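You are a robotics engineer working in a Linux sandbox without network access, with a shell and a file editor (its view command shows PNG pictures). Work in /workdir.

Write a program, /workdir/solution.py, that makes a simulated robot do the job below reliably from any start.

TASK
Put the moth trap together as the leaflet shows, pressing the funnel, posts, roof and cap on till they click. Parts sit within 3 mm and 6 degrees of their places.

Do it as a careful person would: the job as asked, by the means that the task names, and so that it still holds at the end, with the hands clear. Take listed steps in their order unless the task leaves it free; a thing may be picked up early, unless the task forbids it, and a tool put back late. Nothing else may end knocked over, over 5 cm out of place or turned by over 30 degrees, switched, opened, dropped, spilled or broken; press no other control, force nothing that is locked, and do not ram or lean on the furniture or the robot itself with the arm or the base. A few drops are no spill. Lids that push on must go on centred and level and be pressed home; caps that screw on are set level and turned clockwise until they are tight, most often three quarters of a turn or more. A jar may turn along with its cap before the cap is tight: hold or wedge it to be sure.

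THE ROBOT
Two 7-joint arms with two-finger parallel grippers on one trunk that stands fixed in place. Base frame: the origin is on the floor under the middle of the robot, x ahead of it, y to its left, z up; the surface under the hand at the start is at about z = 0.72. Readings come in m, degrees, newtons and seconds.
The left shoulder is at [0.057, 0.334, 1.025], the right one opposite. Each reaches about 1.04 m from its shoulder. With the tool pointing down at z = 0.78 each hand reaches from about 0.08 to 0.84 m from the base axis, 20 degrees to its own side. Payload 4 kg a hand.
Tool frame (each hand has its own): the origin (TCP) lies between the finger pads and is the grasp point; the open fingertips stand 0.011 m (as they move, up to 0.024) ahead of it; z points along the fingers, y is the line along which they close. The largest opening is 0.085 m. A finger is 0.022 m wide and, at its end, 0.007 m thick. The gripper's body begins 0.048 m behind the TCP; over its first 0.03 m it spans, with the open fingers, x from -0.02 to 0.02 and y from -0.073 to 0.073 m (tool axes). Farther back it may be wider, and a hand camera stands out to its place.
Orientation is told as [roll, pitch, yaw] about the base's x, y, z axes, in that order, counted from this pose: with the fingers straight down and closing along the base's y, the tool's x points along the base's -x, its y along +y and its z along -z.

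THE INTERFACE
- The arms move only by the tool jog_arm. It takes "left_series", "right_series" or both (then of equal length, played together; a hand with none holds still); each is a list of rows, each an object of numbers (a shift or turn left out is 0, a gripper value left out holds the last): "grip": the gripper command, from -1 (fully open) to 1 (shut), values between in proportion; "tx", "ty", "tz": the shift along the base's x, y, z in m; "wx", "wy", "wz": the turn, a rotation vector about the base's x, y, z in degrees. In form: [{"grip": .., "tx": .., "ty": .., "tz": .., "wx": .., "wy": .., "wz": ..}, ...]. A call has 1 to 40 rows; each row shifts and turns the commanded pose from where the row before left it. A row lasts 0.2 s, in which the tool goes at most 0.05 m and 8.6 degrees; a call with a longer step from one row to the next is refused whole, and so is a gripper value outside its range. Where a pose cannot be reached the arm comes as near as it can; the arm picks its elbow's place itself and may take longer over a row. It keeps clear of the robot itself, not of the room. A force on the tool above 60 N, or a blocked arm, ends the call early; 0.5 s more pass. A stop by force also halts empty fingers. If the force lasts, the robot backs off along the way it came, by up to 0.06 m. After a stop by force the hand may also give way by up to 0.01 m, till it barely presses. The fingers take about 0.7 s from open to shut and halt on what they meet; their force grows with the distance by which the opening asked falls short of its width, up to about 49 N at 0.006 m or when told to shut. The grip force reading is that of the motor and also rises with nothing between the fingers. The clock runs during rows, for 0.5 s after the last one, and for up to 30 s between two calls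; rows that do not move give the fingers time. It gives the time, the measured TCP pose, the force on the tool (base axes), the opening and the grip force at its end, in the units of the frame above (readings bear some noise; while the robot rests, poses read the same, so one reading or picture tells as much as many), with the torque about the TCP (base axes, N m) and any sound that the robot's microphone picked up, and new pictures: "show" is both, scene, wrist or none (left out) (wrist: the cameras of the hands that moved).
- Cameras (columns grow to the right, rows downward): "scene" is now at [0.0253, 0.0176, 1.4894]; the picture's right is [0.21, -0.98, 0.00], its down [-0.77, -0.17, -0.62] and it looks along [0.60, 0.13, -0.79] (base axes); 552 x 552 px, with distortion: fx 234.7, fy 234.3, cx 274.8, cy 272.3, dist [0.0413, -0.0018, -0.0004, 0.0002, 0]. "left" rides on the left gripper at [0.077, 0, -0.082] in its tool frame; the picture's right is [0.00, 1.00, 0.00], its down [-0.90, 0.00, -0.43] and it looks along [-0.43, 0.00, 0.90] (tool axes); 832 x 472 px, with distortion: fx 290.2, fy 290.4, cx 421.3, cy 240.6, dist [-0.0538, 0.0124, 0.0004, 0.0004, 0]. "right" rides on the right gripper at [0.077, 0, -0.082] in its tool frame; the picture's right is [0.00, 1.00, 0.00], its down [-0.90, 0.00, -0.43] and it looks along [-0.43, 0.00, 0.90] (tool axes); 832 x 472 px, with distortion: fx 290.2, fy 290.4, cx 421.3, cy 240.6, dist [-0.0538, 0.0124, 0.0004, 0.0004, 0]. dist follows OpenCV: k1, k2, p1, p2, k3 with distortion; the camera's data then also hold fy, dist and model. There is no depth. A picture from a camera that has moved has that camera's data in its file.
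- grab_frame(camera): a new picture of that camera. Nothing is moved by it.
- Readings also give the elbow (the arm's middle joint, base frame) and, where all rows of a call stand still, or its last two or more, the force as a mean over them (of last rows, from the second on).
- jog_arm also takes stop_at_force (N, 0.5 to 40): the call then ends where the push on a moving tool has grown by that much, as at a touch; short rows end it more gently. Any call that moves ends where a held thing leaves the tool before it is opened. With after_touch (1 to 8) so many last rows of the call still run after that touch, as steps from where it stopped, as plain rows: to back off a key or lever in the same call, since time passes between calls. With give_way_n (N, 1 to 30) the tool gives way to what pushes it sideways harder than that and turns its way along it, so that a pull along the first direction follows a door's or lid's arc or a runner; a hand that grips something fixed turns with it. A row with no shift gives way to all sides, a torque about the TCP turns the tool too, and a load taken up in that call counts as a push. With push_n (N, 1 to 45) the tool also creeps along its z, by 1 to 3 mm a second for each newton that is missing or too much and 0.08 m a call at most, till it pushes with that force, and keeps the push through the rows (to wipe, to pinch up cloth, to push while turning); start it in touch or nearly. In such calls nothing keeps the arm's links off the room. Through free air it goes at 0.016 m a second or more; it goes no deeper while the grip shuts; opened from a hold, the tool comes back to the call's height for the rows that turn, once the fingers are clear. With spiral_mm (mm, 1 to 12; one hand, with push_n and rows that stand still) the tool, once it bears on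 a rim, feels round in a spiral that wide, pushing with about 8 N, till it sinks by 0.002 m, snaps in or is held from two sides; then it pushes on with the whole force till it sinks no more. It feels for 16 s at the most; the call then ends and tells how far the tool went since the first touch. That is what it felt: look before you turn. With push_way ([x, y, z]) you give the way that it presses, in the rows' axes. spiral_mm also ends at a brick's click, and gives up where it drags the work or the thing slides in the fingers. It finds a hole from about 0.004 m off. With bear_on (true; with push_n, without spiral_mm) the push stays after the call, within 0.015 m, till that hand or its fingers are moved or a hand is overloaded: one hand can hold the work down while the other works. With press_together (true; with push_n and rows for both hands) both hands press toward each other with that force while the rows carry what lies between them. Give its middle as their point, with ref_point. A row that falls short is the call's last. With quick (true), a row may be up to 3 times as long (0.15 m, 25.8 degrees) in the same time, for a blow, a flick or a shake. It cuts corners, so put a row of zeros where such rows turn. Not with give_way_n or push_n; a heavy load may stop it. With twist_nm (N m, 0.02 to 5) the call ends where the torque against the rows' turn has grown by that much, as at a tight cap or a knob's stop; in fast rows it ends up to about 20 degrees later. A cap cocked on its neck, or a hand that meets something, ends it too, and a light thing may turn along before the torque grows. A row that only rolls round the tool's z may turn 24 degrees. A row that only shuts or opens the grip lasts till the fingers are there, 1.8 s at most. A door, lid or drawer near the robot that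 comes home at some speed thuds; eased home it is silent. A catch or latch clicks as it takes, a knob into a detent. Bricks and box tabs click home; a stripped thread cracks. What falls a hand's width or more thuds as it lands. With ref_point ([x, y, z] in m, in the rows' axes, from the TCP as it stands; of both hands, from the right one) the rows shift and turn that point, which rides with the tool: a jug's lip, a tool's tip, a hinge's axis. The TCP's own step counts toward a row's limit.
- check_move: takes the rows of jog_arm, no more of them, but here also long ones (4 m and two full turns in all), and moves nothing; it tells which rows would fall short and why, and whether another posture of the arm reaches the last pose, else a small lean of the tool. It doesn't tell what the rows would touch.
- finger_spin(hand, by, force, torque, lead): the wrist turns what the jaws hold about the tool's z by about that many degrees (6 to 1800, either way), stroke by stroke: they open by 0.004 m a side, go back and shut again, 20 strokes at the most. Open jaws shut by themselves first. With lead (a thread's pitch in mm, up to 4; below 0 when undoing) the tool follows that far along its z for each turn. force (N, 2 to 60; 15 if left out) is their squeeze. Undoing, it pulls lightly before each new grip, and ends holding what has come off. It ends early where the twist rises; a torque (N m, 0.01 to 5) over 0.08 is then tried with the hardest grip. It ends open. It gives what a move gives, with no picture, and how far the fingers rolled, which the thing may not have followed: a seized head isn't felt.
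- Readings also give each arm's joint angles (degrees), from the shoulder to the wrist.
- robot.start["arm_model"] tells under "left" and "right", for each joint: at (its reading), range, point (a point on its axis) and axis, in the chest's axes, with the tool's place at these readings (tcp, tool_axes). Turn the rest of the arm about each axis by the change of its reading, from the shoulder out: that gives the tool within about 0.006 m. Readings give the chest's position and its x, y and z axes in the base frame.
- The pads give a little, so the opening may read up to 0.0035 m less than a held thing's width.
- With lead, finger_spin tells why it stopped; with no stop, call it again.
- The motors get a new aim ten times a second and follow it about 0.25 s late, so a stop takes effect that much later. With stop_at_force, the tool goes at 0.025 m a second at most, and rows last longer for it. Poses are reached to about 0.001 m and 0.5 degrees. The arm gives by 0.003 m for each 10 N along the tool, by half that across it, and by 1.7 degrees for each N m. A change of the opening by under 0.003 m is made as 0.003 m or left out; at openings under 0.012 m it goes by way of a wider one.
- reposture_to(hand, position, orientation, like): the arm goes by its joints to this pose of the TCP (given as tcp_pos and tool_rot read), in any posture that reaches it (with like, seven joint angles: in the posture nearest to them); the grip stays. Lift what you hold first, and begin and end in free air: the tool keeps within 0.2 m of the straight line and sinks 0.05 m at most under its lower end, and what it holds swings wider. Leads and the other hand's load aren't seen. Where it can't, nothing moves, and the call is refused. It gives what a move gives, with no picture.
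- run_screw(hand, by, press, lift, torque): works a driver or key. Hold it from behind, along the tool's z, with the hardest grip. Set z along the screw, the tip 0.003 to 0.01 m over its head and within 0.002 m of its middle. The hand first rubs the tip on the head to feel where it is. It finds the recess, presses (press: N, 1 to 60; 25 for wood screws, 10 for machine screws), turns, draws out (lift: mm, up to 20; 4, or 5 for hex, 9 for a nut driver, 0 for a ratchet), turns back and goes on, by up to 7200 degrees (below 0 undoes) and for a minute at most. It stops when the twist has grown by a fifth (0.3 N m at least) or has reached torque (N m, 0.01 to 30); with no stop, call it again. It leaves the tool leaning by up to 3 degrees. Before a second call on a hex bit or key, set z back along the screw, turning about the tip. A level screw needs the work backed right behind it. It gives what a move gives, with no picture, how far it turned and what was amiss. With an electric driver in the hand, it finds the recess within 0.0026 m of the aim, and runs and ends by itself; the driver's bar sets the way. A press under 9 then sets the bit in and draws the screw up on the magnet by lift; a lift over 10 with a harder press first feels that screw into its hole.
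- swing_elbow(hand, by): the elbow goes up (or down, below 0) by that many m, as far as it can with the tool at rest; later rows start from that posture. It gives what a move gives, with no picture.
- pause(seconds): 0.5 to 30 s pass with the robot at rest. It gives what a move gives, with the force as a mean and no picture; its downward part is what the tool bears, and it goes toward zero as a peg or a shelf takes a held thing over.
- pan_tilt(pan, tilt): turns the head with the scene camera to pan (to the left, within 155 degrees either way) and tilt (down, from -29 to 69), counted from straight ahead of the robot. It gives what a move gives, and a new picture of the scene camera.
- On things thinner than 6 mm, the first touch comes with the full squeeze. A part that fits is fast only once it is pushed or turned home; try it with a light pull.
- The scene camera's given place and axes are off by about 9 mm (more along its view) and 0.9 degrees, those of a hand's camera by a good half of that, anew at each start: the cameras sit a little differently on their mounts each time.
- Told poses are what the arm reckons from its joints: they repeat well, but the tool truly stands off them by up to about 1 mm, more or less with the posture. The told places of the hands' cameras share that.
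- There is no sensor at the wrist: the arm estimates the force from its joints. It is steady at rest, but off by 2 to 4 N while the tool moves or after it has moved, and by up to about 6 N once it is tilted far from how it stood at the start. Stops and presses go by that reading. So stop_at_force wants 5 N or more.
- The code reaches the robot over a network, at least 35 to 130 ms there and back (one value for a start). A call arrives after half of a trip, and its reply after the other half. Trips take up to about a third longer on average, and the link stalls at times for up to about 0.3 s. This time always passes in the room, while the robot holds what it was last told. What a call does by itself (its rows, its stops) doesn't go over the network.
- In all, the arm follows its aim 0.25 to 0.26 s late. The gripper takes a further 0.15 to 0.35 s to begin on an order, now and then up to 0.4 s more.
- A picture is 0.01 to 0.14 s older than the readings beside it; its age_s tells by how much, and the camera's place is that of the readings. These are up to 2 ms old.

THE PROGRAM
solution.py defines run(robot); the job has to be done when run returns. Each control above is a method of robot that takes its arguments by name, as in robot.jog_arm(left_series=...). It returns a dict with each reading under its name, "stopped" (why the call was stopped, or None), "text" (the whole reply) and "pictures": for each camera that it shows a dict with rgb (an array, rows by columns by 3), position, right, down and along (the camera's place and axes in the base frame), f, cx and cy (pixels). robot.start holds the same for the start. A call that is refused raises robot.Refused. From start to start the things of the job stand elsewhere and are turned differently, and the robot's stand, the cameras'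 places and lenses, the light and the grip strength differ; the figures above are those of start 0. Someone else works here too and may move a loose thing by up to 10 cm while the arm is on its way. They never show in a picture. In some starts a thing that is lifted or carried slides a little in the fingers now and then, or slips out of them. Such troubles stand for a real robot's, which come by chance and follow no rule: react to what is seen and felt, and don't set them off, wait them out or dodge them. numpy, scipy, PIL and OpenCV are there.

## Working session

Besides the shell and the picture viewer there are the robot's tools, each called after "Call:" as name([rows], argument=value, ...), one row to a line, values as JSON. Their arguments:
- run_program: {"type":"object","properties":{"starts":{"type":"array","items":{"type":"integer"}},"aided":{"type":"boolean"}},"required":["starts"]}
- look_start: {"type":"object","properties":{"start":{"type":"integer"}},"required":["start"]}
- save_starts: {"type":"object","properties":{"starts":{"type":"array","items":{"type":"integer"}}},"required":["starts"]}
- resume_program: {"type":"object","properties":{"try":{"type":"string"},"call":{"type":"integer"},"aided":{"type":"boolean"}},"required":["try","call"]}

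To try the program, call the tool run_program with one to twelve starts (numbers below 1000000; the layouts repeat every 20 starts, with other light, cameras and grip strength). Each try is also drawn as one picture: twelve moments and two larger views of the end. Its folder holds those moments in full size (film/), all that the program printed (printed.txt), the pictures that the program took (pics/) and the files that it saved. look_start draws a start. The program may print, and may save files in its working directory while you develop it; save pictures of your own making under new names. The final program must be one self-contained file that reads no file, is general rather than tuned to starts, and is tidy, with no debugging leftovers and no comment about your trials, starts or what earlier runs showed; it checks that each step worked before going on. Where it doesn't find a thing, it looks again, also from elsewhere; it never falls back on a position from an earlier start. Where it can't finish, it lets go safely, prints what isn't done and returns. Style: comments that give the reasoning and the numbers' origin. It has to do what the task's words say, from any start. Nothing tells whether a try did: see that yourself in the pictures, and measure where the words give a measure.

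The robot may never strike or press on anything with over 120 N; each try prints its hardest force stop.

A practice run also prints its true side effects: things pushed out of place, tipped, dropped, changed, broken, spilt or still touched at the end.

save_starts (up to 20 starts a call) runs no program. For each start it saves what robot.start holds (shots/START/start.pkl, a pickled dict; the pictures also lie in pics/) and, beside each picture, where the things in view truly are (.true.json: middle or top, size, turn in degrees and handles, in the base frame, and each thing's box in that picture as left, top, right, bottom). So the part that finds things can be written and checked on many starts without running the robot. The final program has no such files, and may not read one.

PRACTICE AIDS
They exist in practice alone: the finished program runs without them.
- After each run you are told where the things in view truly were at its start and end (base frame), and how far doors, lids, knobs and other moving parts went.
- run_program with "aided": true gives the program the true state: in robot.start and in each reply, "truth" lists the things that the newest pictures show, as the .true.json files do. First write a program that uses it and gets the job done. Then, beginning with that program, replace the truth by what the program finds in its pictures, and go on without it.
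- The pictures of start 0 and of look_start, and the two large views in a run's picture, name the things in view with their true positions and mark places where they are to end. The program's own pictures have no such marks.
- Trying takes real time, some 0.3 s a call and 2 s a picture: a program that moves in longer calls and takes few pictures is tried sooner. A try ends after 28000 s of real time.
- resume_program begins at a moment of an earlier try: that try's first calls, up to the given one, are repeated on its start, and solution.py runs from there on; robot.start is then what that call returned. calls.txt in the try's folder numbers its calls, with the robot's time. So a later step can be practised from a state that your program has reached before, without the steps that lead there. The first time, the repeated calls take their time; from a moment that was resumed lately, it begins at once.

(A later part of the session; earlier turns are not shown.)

```bash
cd /workdir && cat src/d_find.py src/e_hand.py
```

```text
# --------------------------------------------------------------------------------- finding

# All of the table that a hand can get at.
AREA = np.stack(np.meshgrid(np.arange(0.2, 0.96, 0.01), np.arange(-0.7, 0.76, 0.01)), -1)


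def turned_best(view, thing):
    """Score and pose after trying every turn of a shape with sockets, 5 mm apart at the sockets."""
    turns = np.arange(0, thing.shape.symmetry, 5) if thing.shape.symmetry else [0]
    return max((slid(view, Thing(thing.shape, thing.T @ turn(z=yaw)), 3) for yaw in turns),
               key=lambda result: result[0])


def sightings(view, shape, rests, places):
    """(score, thing) wherever this one view suggests the shape in one of its resting poses."""
    hints = view.colours == shape.colour
    if shape.colour == WHITE:       # white counts only where it stands out from the bare table
        hints &= cv2.morphologyEx(view.mixes[5], cv2.MORPH_TOPHAT, np.ones((15, 15))) > 30
    to_hint = cv2.distanceTransform((~hints).astype(np.uint8), cv2.DIST_L2, 3)
    found = []
    for place in places:
        middle = Thing(shape, shift(*place) @ rests[0]).middle
        pixel = view.project(middle[None])[0]
        scale = view.focal[0] / apply(inv(view.camera), middle)[2]
        if scale < 0 or (np.abs(pixel - view.size / 2) > view.size / 2).any():
            continue
        if to_hint[view.index(pixel)] > scale * (0.03 + shape.radius * (shape is BUCKET)):
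            continue
        if any(score > 0.6 and norm(t.middle - middle) < 1.5 * shape.radius for score, t in found):
            continue
        reach = int(np.clip(0.032 * scale, 13, 35))     # covers the 50 mm between two places
        score, T = max((slid(view, Thing(shape, shift(*place) @ rest), reach) for rest in rests),
                       key=lambda result: result[0])
        if score > 0.2:
            score, T = slid(view, Thing(shape, T), 6)
            found.append((score, Thing(shape, T)))
    return found


def support(thing, views, known):
    """The thing's score in each view that ought to show a fair share of it."""
    scores = {}
    for view in views:
        bare = copy.copy(view)
        bare.colours = np.zeros_like(view.colours)
        if len(Edges(view, thing, known).pixels) > max(30, len(Edges(bare, thing).pixels) / 2):
            scores[view] = slid(view, thing, 3 if view.hand.calibrated else 12, known)[0]
    return scores


def find(shape, rests, views, known=(), doubt=None, places=None):
    """All things of that shape, the surest first. Two views at least must agree on each, which
    rules out the leaflet's drawings of the parts: they do not lie at the table's height."""
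    if places is None:
        places = [(x, y, TABLE) for x, y in AREA[::5, ::5].reshape(-1, 2)]
    guesses = sorted(((score, view, thing) for view in views
                      for score, thing in sightings(view, shape, rests, places) if score > 0.35),
                     key=lambda guess: -guess[0])
    tried, found = [], []
    for _, view, thing in guesses:
        if len(tried) < 40 and all(norm(thing.middle - middle) > 0.008 for middle in tried):
            tried.append(thing.middle)
            thing = Thing(shape, turned_best(view, thing)[1], doubt)
            scores = support(thing, views, known)
            agreeing = [view for view, score in scores.items() if score > 0.35]
            if len(agreeing) >= 2 and len(agreeing) > len(scores) / 2:
                calibrated = view.hand.calibrated
                adjust([thing], agreeing if calibrated else [view], (5, 3, 2), behind=known)
                if thing.agreement > 0.5:
                    found.append((sum(scores.values()) * thing.agreement, thing))
    apart = []
    for _, thing in sorted(found, key=lambda entry: -entry[0]):
        if all(norm(thing.middle - other.middle) > 1.8 * shape.radius for other in apart):
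            apart.append(thing)
    return apart


def calibrate(hand, views):
    """Fit the camera's mount to the three large parts, seen with the hand turned different ways."""
    things = [thing for shape in (FUNNEL, ROOF, BUCKET)
              for thing in find(shape, [np.eye(4)], views)[:1]]
    told = hand.mount
    if len(things) >= 2:
        adjust(things, views, (12, 8, 5, 3, 2, 2), mount_of=hand)
        hand.calibrated = min(thing.agreement for thing in things) > 0.7
    if not hand.calibrated:
        hand.mount = told


def orange_columns(views, known):
    """The rack and the cage's stand, 26 mm high at most: wherever most views see orange."""
    cells = np.c_[AREA.reshape(-1, 2), np.full(AREA[..., 0].size, TABLE + 0.02)]
    colours = np.array([view.colour_at(view.project(cells)) for view in views])
    orange = (colours == ORANGE).sum(0) > np.maximum((colours != HIDDEN).sum(0) / 2, 1)
    for thing in known:
        orange &= norm(cells[:, :2] - thing.middle[:2], axis=1) > thing.shape.radius + 0.005
    return np.c_[cells[orange, :2], np.tile((0.008, TABLE + 0.026), (orange.sum(), 1))]


# ---------------------------------------------------------------------------------- moving

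def hand_spheres(gap):
    """Spheres (x, y, z, radius) that fill the hand, in the tool's axes. The first 12 are the tips."""
    half, tip = gap / 2, fingertip(gap)
    spheres = [(x, side * (half + 0.0035), tip - back, 0.0035)
               for x in (-0.0075, 0, 0.0075) for side in (1, -1) for back in (0.0035, 0.012)]
    for side in (1, -1):
        spheres += [(0, side * (half + out), tip - back, radius) for out, back, radius in (
            (0.007, 0.015, 0.007), (0.006, 0.028, 0.011), (0.009, 0.046, 0.014), (0.027, 0.049, 0.009))]
    spheres += [(0, y, -0.066, 0.021) for y in np.linspace(-0.055, 0.055, 6)]      # the body
    spheres += [(0, 0, z, 0.048) for z in np.arange(-0.105, -0.35, -0.04)]         # the wrist
    return np.array(spheres + [(0.05, 0, -0.105, 0.025), (0.08, 0, -0.09, 0.024)])  # the camera


def rim_spheres(thing):
    """Points round the rims of a thing, as spheres without size."""
    angles = np.radians(np.arange(0, 360, 30))
    points = [(x + radius * np.cos(a), y + radius * np.sin(a), z)
              for _, x, y, radius, *ends in thing.shape.solids for z in ends for a in angles]
    return np.c_[apply(thing.T, points), np.zeros(len(points))]


def beside_and_above(T, spheres, columns):
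    """How far each sphere's middle is outside each column's flank, and above its top."""
    centres = apply(T, spheres[:, :3])[:, None]
    return (norm(centres[..., :2] - columns[:, :2], axis=2) - columns[:, 2],
            centres[..., 2] - columns[:, 3])


def clearance(T, spheres, columns):
    beside, above = beside_and_above(T, spheres, columns)
    return (np.hypot(np.maximum(beside, 0), np.maximum(above, 0)) - spheres[:, 3:]).min()


def raised(T, height):
    return shift(0, 0, height) @ T


def step_between(a, b):
    values = *(b[:3, 3] - a[:3, 3]), *rotation_vector(b[:3, :3] @ a[:3, :3].T)
    return dict(zip(('tx', 'ty', 'tz', 'wx', 'wy', 'wz'), map(float, values)))


def rows_along(poses, stride):
    """Rows through the poses that start and end gently, within `stride` and 7 degrees a row."""
    poses = np.array(poses)
    turns = Rotation.from_matrix(poses[:, :3, :3])
    lengths = np.hypot(norm(np.diff(poses[:, :3, 3], axis=0), axis=1) / stride,
                       np.degrees((turns[1:] * turns[:-1].inv()).magnitude()) / 7)
    at = np.r_[0, np.cumsum(lengths + 1e-6)]
    time = np.linspace(0, 1, int(1.5 * at[-1]) + 2)
    wanted = np.minimum(time * time * (3 - 2 * time), 1) * at[-1]       # top speed 1.5 times the mean
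    places = np.stack([np.interp(wanted, at, poses[:, k, 3]) for k in range(3)], 1)
    path = [pose(R, place) for R, place in zip(Slerp(at, turns)(wanted).as_matrix(), places)]
    return [step_between(a, b) for a, b in zip(path, path[1:])]


class Hand:
    """One arm with its gripper and camera."""

    def __init__(self, robot, side):
        self.robot, self.side = robot, side
        self.outward = 1 if side == 'left' else -1
        self.shoulder = np.array([0.057, 0.334 * self.outward, 1.025])
        self.home = tool_pose((0.33, 0.43 * self.outward, 1.05), 55 * self.outward)
        self.held = None        # the Thing in the fingers, in the tool's axes
        self.clicks = 0
        self.read(robot.start)
        picture = robot.start['pictures'][side]
        axes = Rotation.from_matrix(np.c_[picture['right'], picture['down'], picture['along']])
        self.mount = inv(self.tool) @ pose(axes.as_matrix(), picture['position'])
        self.calibrated = False

    def read(self, reply):
        angles = Rotation.from_euler('xyz', reply[self.side + '_tool_rot'], degrees=True)
        self.tool = pose(angles.as_matrix() @ DOWNWARD, reply[self.side + '_tcp_pos'])
        self.gap = reply[self.side + '_finger_gap']
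        self.force = np.array(reply.get(self.side + '_mean force', reply[self.side + '_wrist_force']))
        self.clicks += sum(line.count('snap') + line.count('click')
                           for line in reply['text'].splitlines() if 'heard' in line)
        if self.held and ('left the tool' in (reply['stopped'] or '') or self.gap < self.least_gap):
            self.held = None
            raise Lost('it slipped out of the fingers')
        return reply['stopped']

    def jog(self, rows, **options):
        """Play the rows; returns why they were stopped, if they were."""
        for first in range(0, len(rows), 40):
            series = {self.side + '_series': rows[first:first + 40]}
            stopped = self.read(self.robot.jog_arm(**series, **options))
            if stopped:
                return stopped

    def look(self):
        return View(self.robot.grab_frame(camera=self.side)['pictures'][self.side], self)

    def set_gap(self, gap):
        self.jog([{'grip': float(np.clip(1 - 2 * gap / 0.085, -1, 1))}])

    def unfold(self):
        """Go home with the elbow up and the wrist on the branch that `posture` assumes."""
        self.read(self.robot.reposture_to(
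            hand=self.side, position=self.home[:3, 3].tolist(),
            orientation=[0, 0, 55 * self.outward], like=[-68, 5, -55, 103, 4, 74, 145]))

    def posture(self, T):
        """With the elbow up: the wrist's distance from the shoulder, its bend, and its roll from
        the end stop. Upper arm 0.421, forearm 0.314 and hand 0.31 are from the arm's model."""
        pointing = T[:3, 2]
        span = T[:3, 3] - 0.3095 * pointing - self.shoulder
        reach = norm(span)
        cosine = np.clip((0.421 ** 2 + reach ** 2 - 0.314 ** 2) / (2 * 0.421 * reach), -1, 1)
        upward = unit(UP - span * span[2] / reach ** 2)
        forearm = span - 0.421 * (cosine * span / reach + np.sqrt(1 - cosine ** 2) * upward)
        roll = self.outward * heading((-forearm @ T[:3, 0], -forearm @ T[:3, 1]))
        return reach, angle_between(forearm, pointing), (roll + 10) % 360 - 10

    def strain(self, T):
        """How awkward a pose is: 0 to about 5, or infinite near a joint's limit or a stretch."""
        reach, bend, roll = self.posture(T)
        if not (0.31 < reach < 0.724 and 12 < bend < 112 and 8 < roll < 340):
            return np.inf
        return (max(reach - 0.62, 0) / 0.05) ** 2 + ((roll - 90) / 120) ** 2 + max(30 - roll, 0) / 20

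    def unwound(self, T):
        """Place, yaw and lean, with the yaw counted so that the wrist never passes its stop."""
        yaw, lean = yaw_and_lean(T)
        about = heading(T[:3, 3] - self.shoulder) + self.outward * self.posture(T)[2]
        return np.r_[T[:3, 3], about + wrapped(yaw - about), lean]

    def route(self, start, goal, spheres, columns):
        """Three legs: straight up, over all columns with 20 mm to spare, straight down."""
        ends = np.linspace(self.unwound(start), self.unwound(goal), 25)
        poses = [tool_pose(end[:3], end[3], end[4:]) for end in ends]
        lifts = np.zeros(25)
        for k, T in enumerate(poses):
            beside, above = beside_and_above(T, spheres, columns)
            lifts[k] = np.max(0.02 + spheres[:, 3:] - above, initial=0,
                              where=beside < spheres[:, 3:] + 0.025)
        # A string pulled tight over the needed heights makes a smooth arch.
        for i, j in itertools.combinations(range(25), 2):
            lifts[i:j + 1] = np.maximum(lifts[i:j + 1], np.linspace(lifts[i], lifts[j], j - i + 1))
        arch = [raised(T, lift) for T, lift in zip(poses, lifts)]
        return [[start, arch[0]], arch, [arch[-1], goal]]

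    def spheres(self, gap=None, held=None):
        held = held or self.held
        own = hand_spheres(self.gap if gap is None else gap)
        return np.r_[own, rim_spheres(held)] if held else own

    def can_follow(self, stops):
        ends = np.concatenate([np.linspace(self.unwound(a), self.unwound(b), 8)[1:]
                               for a, b in zip(stops, stops[1:])])
        poses = [tool_pose(end[:3], end[3], end[4:]) for end in ends]
        rows = [step_between(a, b) for a, b in zip([self.tool, *poses], poses)]
        return 'fall short' not in self.robot.check_move(**{self.side + '_series': rows})['text']

    def travel(self, goal, columns):
        legs = self.route(self.tool, goal, self.spheres(), columns)
        stride = 0.03 if self.held else 0.045
        self.follow([row for leg in legs for row in rows_along(leg, stride)], goal)

    def move(self, goal, stride=0.02):
        self.follow(rows_along([self.tool, goal], stride), goal)

    def follow(self, rows, goal):
        stopped = self.jog(rows)
        if stopped or norm(self.tool[:3, 3] - goal[:3, 3]) > 0.01:
            raise Setback(f'the {self.side} arm did not get where it was sent ({stopped})')

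    def settle(self, goal, point):
        """The joints stick by up to 1 mm; correct until a point of the tool is within 0.25 mm."""
        self.move(goal)
        for _ in range(4):
            off = apply(goal, point) - apply(self.tool, point)
            if norm(off[:2]) < 0.00025 and norm(rotation_vector(goal[:3, :3] @ self.tool[:3, :3].T)) < 0.4:
                break
            self.jog([step_between(self.tool, goal)])

    def feel_down(self, distance):
        """Go down until something pushes back with 6 N; less would be within the force's error."""
        count = int(distance / 0.002) + 1
        return self.jog([{'tz': -distance / count}] * count, stop_at_force=6)

    def press(self):
        """Push down harder step by step until it clicks, and ease off. The arm yields by 1 mm for
        2.4 N. Push fits take up to 45 N (task), and the robot stops by itself at 60 N."""
        clicks, pushed, top = self.clicks, 0.0, self.tool[2, 3]
        while self.clicks == clicks and self.force[2] < 51 and top - self.tool[2, 3] < 0.012:
            step = 0.003 if self.force[2] < 40 else 0.0015
            if self.jog([{'tz': -step / 2}] * 2 + [{}] * 2):
                return
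            pushed += step
            note('press', pushed * 1000, (top - self.tool[2, 3]) * 1000, self.force, self.clicks - clicks)  # DEV
        self.jog([{'tz': (pushed - (top - self.tool[2, 3])) / 4}] * 4)
```

```bash
cd /workdir && cat src/f_plan.py src/g_job.py
```

```text
# -------------------------------------------------------------------------------- planning

OPENING = 0.024     # the jaws come down 12 mm clear of either side of a part


def grasps(part, thing):
    """Tool poses in the part's axes. The jaws stay level; the hand may lean about their line."""
    tip = fingertip(part.width)
    corners = [(0.011, 0, tip), (-0.011, 0, tip)]
    support = thing.middle[2] - part.shape.radius if thing.T[2, 2] < 0.9 else TABLE
    for grip in part.grips:
        spins = (0, 180) if norm(grip[:2, 3]) > 0 else range(0, 360, 15)
        for spin, tilt in itertools.product(spins, (0, 12, 22, 32, 45, 55, -12, -22, -32, -45, -55)):
            grasp = grip @ turn(z=spin) @ turn(y=tilt) @ pose(DOWNWARD) @ shift(0, 0, 0.011 - tip)
            grasp = raised(grasp, max(part.floor - apply(grasp, corners)[:, 2].min(), 0))
            tool = thing.T @ grasp
            if abs(tool[2, 1]) < 0.2 and angle_between(tool[:3, 2], -UP) < 60:
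                lowest = apply(tool, corners)[:, 2].min()
                yield inv(thing.T) @ raised(tool, max(support + 0.0018 - lowest, 0))


def crowding(T, spheres, columns):
    """A cost that begins 25 mm from the nearest column and is infinite within 2 mm of it."""
    room = clearance(T, spheres, columns)
    return np.inf if room < 0.002 else (max(0.025 - room, 0) / 0.01) ** 2


def leaflet_cost(T, spheres, x):
    """The leaflet stands behind the parts and leans back by about 20 degrees. It is taken to begin
    at x, or at 0.72 if that is farther: no part of the hand should go beyond that."""
    centres = apply(T, spheres[:, :3])
    beyond = centres[:, 0] + spheres[:, 3] - max(x, 0.72) - 0.3 * (centres[:, 2] - TABLE)
    return (max(beyond.max(), 0) / 0.01) ** 2


def effort(hand, T, rise):
    """Cost of working at a pose and at `rise` above it. An upright hand sees and aims best."""
    return hand.strain(T) + hand.strain(raised(T, rise)) + (angle_between(T[:3, 2], -UP) / 15) ** 2


def placements(hand, part, grasp, goals, columns):
    """(cost, goal) for the goals at which this hand can put the part, the cheapest first."""
    spheres = hand_spheres(part.width + OPENING)[12:]       # the tips belong next to the trap
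    costs = [(effort(hand, goal @ grasp, part.depth + 0.025), goal) for goal in goals]
    costs = [(cost + crowding(goal @ grasp, spheres, columns), goal)
             for cost, goal in costs if cost < np.inf]
    return sorted((entry for entry in costs if entry[0] < np.inf), key=lambda entry: entry[0])


def choose_grasp(hands, part, thing, goals, columns):
    """The hand and grasp that suit best both for taking the thing and for putting it at a goal."""
    spheres = hand_spheres(part.width + OPENING)
    own = np.r_[thing.columns(), [(0, 0, 9, TABLE)]]
    picks = []
    for grasp in grasps(part, thing):
        tool = thing.T @ grasp
        if clearance(tool, spheres[20:], own) > 0.005:
            cost = (crowding(tool, spheres, columns)
                    + leaflet_cost(tool, spheres, thing.middle[0] + part.shape.radius + 0.025))
            picks += [(cost + effort(hand, tool, 0.08), hand, grasp) for hand in hands]
    options = []
    for cost, hand, grasp in sorted(picks, key=lambda pick: pick[0])[:60]:
        if cost < np.inf:
            options += [(cost + more, hand, grasp, goal)
                        for more, goal in placements(hand, part, grasp, goals, columns)[:1]]
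    for cost, hand, grasp, goal in sorted(options, key=lambda option: option[0])[:12]:
        stops = [hand.tool, raised(thing.T @ grasp, 0.08), thing.T @ grasp,
                 raised(thing.T @ grasp, 0.08), raised(goal @ grasp, part.depth + 0.025), goal @ grasp]
        if hand.can_follow(stops):
            note('plan', part.name, hand.side, cost, hand.unwound(thing.T @ grasp), hand.unwound(goal @ grasp))  # DEV
            return hand, grasp, goal
        note('cannot follow', hand.side, cost, LAST['text'])  # DEV
    raise Setback('no hand can get at it')


def working_spot(hands, trap, columns):
    """A free place for the bucket that both arms reach upright, or None if its own will do.
    At the height of the cap, that is within 0.6 m of both shoulders."""
    def stretch(spot):
        return max(norm(spot[:2] - hand.shoulder[:2]) for hand in hands)

    def cost(spot):
        room = (norm(columns[:, :2] - spot[:2], axis=1) - columns[:, 2]).min() - BUCKET.radius
        return (np.inf if room < 0.025 else (max(0.07 - room, 0) / 0.015) ** 2
                + (max(stretch(spot) - 0.53, 0) / 0.025) ** 2 + norm(spot - trap.T[:3, 3]) / 0.2)

    best = min((np.array([x, y, TABLE]) for x in np.arange(0.38, 0.6, 0.01)
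                for y in np.arange(-0.16, 0.17, 0.01)), key=cost)
    here = trap.T[:3, 3]
    return best if stretch(here) > 0.6 and cost(best) < cost(here) - 1 else None


# --------------------------------------------------------------------------------- the job

# x, y, z and yaw of the left hand for looking over the table; the right hand mirrors them. The
# quarter turn between them tells the camera's offset on the hand from the places of the parts.
VIEWPOINTS = np.array([(0.42, 0.22, 1.08, 10), (0.60, 0.20, 1.04, 15),
                       (0.55, -0.02, 1.04, 90), (0.55, 0.20, 1.04, 100)])
OTHER_VIEWPOINTS = np.array([(0, 0, 0, 0), (-0.03, 0.1, 0, 20), (-0.09, -0.04, 0.02, 35)])
LYING_DOUBT = (0.02, 0.02, 0.005, 5, 5, 15)


class Job:
    def __init__(self, robot):
        self.hands = [Hand(robot, side) for side in ('left', 'right')]
        self.bucket, *self.todo = parts_in_order()
        self.built = BUCKET         # the shape of the trap so far
        self.trap = None
        self.loose = {}             # for each shape, the Things of it on the table
        self.blocks = np.zeros((0, 4))
        self.surveys = 0

    # What is where

    def things(self, without=None):
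        known = [self.trap, *itertools.chain(*self.loose.values())]
        return [thing for thing in known if thing and thing is not without]

    def columns(self, without=None):
        return np.concatenate([self.blocks] + [thing.columns() for thing in self.things(without)])

    def travel(self, hand, goal, floor=TABLE + 0.072):
        """Someone may have moved things, so by default keep above the tallest loose part."""
        for other in self.hands:
            if other is not hand and norm(other.tool[:3, 3] - other.home[:3, 3]) > 0.02:
                other.travel(other.home, np.r_[self.columns(), [(0, 0, 9, floor)]])
        hand.travel(goal, np.r_[self.columns(), [(0, 0, 9, floor)]])

    def survey(self):
        """Look over the table with the empty hands, from other places each time."""
        points = VIEWPOINTS + OTHER_VIEWPOINTS[self.surveys % len(OTHER_VIEWPOINTS)]
        self.surveys += 1
        views = []
        for hand in self.hands:
            if not hand.held:
                self.travel(hand, hand.home)
                hand.set_gap(0)         # shut fingers hide least
                own = []
                for x, y, z, yaw in points:
                    self.travel(hand, tool_pose((x, y * hand.outward, z), yaw * hand.outward))
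                    own.append(hand.look())
                if not hand.calibrated:
                    calibrate(hand, own)
                views += own
        if not all(hand.calibrated for hand in self.hands):
            raise Setback('the large parts were not seen well enough')
        self.find_trap(views)
        self.find_loose(views)
        self.blocks = orange_columns(views, self.things())

    def find_trap(self, views):
        found = find(self.built, [np.eye(4)], views)
        if not found:
            raise Setback('the bucket is not to be seen')
        self.trap = found[0]

    def find_loose(self, views):
        self.loose = {}
        for part in sorted(self.todo, key=lambda part: -part.shape.radius):
            if part.shape not in self.loose:
                wanted = sum(other.shape is part.shape for other in self.todo)
                wanted -= sum(bool(hand.held) and hand.held.shape is part.shape for hand in self.hands)
                standing = part.upright or Thing(part.shape, np.eye(4))
                found = find(standing.shape, [standing.T], views, self.things()) if wanted else []
                if len(found) < wanted and part.fallen:
                    found = find(part.shape, part.fallen, views, self.things() + found, LYING_DOUBT) + found
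                self.loose[part.shape] = found[:wanted]
                note('found', part.name, *[np.r_[t.middle * 1000, t.T[2, 2], t.agreement] for t in found])  # DEV

    def follow(self, thing, views, behind=()):
        """Bring a thing's pose up to date from close views; it must still be about where it was."""
        before = thing.middle
        thing.T = slid(views[-1], thing, 20, behind)[1]
        adjust([thing], views, behind=behind)
        note('follow', thing.middle * 1000, (thing.middle - before) * 1000, thing.agreement, thing.edges_seen)  # DEV
        if thing.agreement < 0.45 or thing.edges_seen < 30:
            raise Setback('it is not where it was')

    # Taking and setting down

    def take(self, part, thing, goals, floor=TABLE + 0.072):
        hand, grasp, goal = choose_grasp(self.hands, part, thing, goals, self.columns(thing))
        hand.set_gap(part.width + OPENING)
        lowest = apply(thing.T @ grasp, hand_spheres(part.width)[:12, :3])[:, 2].min()
        clear = thing.columns()[:, 3].max() + 0.01 - lowest
        self.travel(hand, raised(thing.T @ grasp, 0.08))
        views = [hand.look()]
        self.follow(thing, views, self.things(thing))
        hand.move(raised(thing.T @ grasp, clear))
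        views.append(hand.look())
        self.follow(thing, views, self.things(thing))
        tool = thing.T @ grasp
        hand.settle(raised(tool, clear), (0, 0, 0))
        hand.feel_down(hand.tool[2, 3] - tool[2, 3])
        if hand.tool[2, 3] > tool[2, 3] + 0.003:
            raise Setback('the fingers met something on their way down')
        hand.set_gap(0)
        note('gripped', hand.gap * 1000, (hand.tool[:3, 3] - tool[:3, 3]) * 1000)  # DEV
        if abs(hand.gap - part.width) > 0.0035:
            raise Setback('the fingers did not close on it properly')
        # The jaws have centred it. If it slides later, it does so along them or turns between them.
        held = inv(hand.tool) @ thing.T
        x, y, z = min((apply(held, grip[:3, 3]) for grip in part.grips), key=norm)
        hand.held = Thing(part.shape, shift(0, -y, 0) @ held,
                          (0.0005, 0.0005, 0.002, 1, 1.5, 1.5), shift(x, 0, z))
        hand.least_gap, hand.taken_at = hand.gap - 0.003, hand.tool
        if thing is not self.trap:
            self.loose[part.shape].remove(thing)
        return hand, goal

    def let_go(self, hand):
        """Open and rise straight up, until the fingers are 20 mm above what they held."""
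        held, hand.held = hand.held.moved(hand.tool), None
        hand.set_gap(hand.gap + OPENING)
        lowest = apply(hand.tool, hand.spheres()[:, :3])[:, 2].min()
        hand.move(raised(hand.tool, held.columns()[:, 3].max() + 0.02 - lowest))

    def set_down(self, hand, tool, floor=TABLE + 0.072):
        self.travel(hand, raised(tool, 0.015), floor)
        hand.feel_down(0.02)
        self.let_go(hand)

    def bring_bucket_near(self):
        spot = working_spot(self.hands, self.trap, self.columns(self.trap))
        if spot is not None:
            goals = [shift(*spot) @ turn(z=yaw) for yaw in range(0, 360, 20)]
            hand, goal = self.take(self.bucket, self.trap, goals)
            self.trap = None
            self.set_down(hand, goal @ inv(hand.held.T), floor=TABLE - 0.005)
            self.trap = Thing(BUCKET, goal)
            self.follow(self.trap, [hand.look()])

    # Fitting

    def seats(self, part):
        """The poses in which the part may sit. Only the roof's holes tie its turn to the trap's."""
        turns = range(0, 360, 120 if part.shape is ROOF else 15)
        return [self.trap.T @ shift(*part.seat) @ turn(z=yaw) for yaw in turns]

    def measure(self, hand):
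        """Fit the trap and the held part to one picture, so that the camera's errors cancel."""
        view = hand.look()
        held = hand.held.moved(hand.tool)
        before = self.trap.middle
        self.trap.T = slid(view, self.trap, 20, [held])[1]
        adjust([self.trap, held], [view], (6, 4, 2.5, 2))
        d = inv(hand.held.pivot) @ inv(hand.tool) @ held.T @ inv(hand.held.T) @ hand.held.pivot  # DEV
        note('measure trap', self.trap.T[:3, 3] * 1000, (self.trap.middle - before) * 1000, heading(self.trap.T[:, 0]), self.trap.agreement, self.trap.edges_seen, 'held', d[:3, 3] * 1000, rotation_vector(d[:3, :3]), held.agreement, held.edges_seen)  # DEV
        if self.trap.agreement < 0.5 or self.trap.edges_seen < 80:
            raise Setback('the trap is not where it was')
        return inv(hand.tool) @ held.T

    def side_view(self, hand, hover):
        """A wide part hides the trap under it. Find a pose beside it that shows most of the trap."""
        view, best = hand.look(), (0, hover)
        for yaw in range(0, 360, 30):
            view.tool = shift(*rotation([0, 0, yaw])[:, 0] * 0.13) @ hover
            cost = hand.strain(view.tool) + leaflet_cost(view.tool, hand.spheres(), 0)
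            shown = len(Edges(view, self.trap, [hand.held.moved(view.tool)]).pixels)
            best = max(best, (shown / (10 + cost), view.tool), key=lambda entry: entry[0])
        return best[1]

    def insert(self, hand, part, goal):
        seat = inv(self.trap.T) @ goal
        held = hand.held.T

        def aim(height):
            self.trap.level()
            return raised(self.trap.T @ seat, height) @ inv(held)

        wide = part.shape.radius > 0.05
        hover = part.depth + 0.02
        for nudge in (0, 0, 0.0012, -0.0012):
            self.travel(hand, self.side_view(hand, aim(hover)) if wide else aim(hover))
            held = self.measure(hand)
            if wide:
                self.travel(hand, aim(hover))
            else:
                hand.move(aim(part.depth + 0.008))
                held = self.measure(hand)
            # What one picture leaves least certain is the distance along the camera's view.
            across = shift(*unit(hand.tool[:3, 0] * (1, 1, 0)) * nudge)
            hand.settle(across @ aim(part.depth + 0.003), held[:3, 3])
            hand.feel_down(part.depth + 0.008)
            proud = hand.tool[2, 3] - aim(0)[2, 3]
            note('down', proud * 1000, (apply(hand.tool, held[:3, 3]) - apply(aim(0), held[:3, 3])) * 1000, hand.force)  # DEV
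            if proud < min(0.55 * part.depth, 0.006):
                return
            hand.move(raised(hand.tool, hover - proud), stride=0.01)
        raise Setback('it did not go into its place')

    def press_funnel(self, hand, funnel):
        """Pushed at the boss it would tip, so the open fingers press on both sides of its mouth."""
        top = TABLE + self.todo[0].seat[2] + 0.055 + fingertip(0.085)
        tool = min((tool_pose((*funnel.middle[:2], top), heading(funnel.T[:, 0]) + yaw)
                    for yaw in range(0, 360, 60)), key=hand.strain)
        hand.set_gap(0.085)
        self.travel(hand, raised(tool, 0.02))
        hand.feel_down(0.026)
        hand.press()
        hand.move(raised(hand.tool, 0.04))

    def fit(self, part):
        hand = next((hand for hand in self.hands if hand.held), None)
        if hand:
            options = placements(hand, part, inv(hand.held.T), self.seats(part), self.columns())
            if not options:
                raise Setback('the hand cannot reach its place')
            goal = options[0][1]
        elif self.loose.get(part.shape):
            hand, goal = self.take(part, self.loose[part.shape][0], self.seats(part))
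        else:
            raise Setback('it is not to be seen')
        clicks = hand.clicks
        self.insert(hand, part, goal)
        if part.shape is FUNNEL:
            funnel = hand.held.moved(hand.tool)
            self.let_go(hand)
            self.trap = Thing(BUCKET.joined(FUNNEL, part.seat),
                              shift(*funnel.middle[:2], TABLE) @ turn(z=heading(funnel.T[:, 0])))
            self.follow(self.trap, [hand.look()])
            self.press_funnel(hand, self.trap)
        else:
            if part.clicks and hand.clicks == clicks:
                hand.press()
            self.let_go(hand)
        note('clicks', hand.clicks - clicks)  # DEV
        self.built = self.built.joined(part.shape, part.seat)
        self.trap.shape = self.built
        self.follow(self.trap, [hand.look()])
        self.todo.remove(part)

    def persist(self, name, step, fresh):
        for attempt in range(4):
            try:
                if attempt or fresh:
                    self.survey()
                return step()
            except Setback as why:
                print(f'{name}: {why}')
                note('SETBACK', name, why)  # DEV
        raise Setback(name)

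    def assemble(self):
        for hand in self.hands:
            hand.unfold()
        self.persist('bucket', self.bring_bucket_near, fresh=True)
        for part in list(self.todo):
            self.persist(part.name, lambda: self.fit(part), fresh=False)
        for hand in self.hands:
            self.travel(hand, hand.home)


def run(robot):
    Job(robot).assemble()
```

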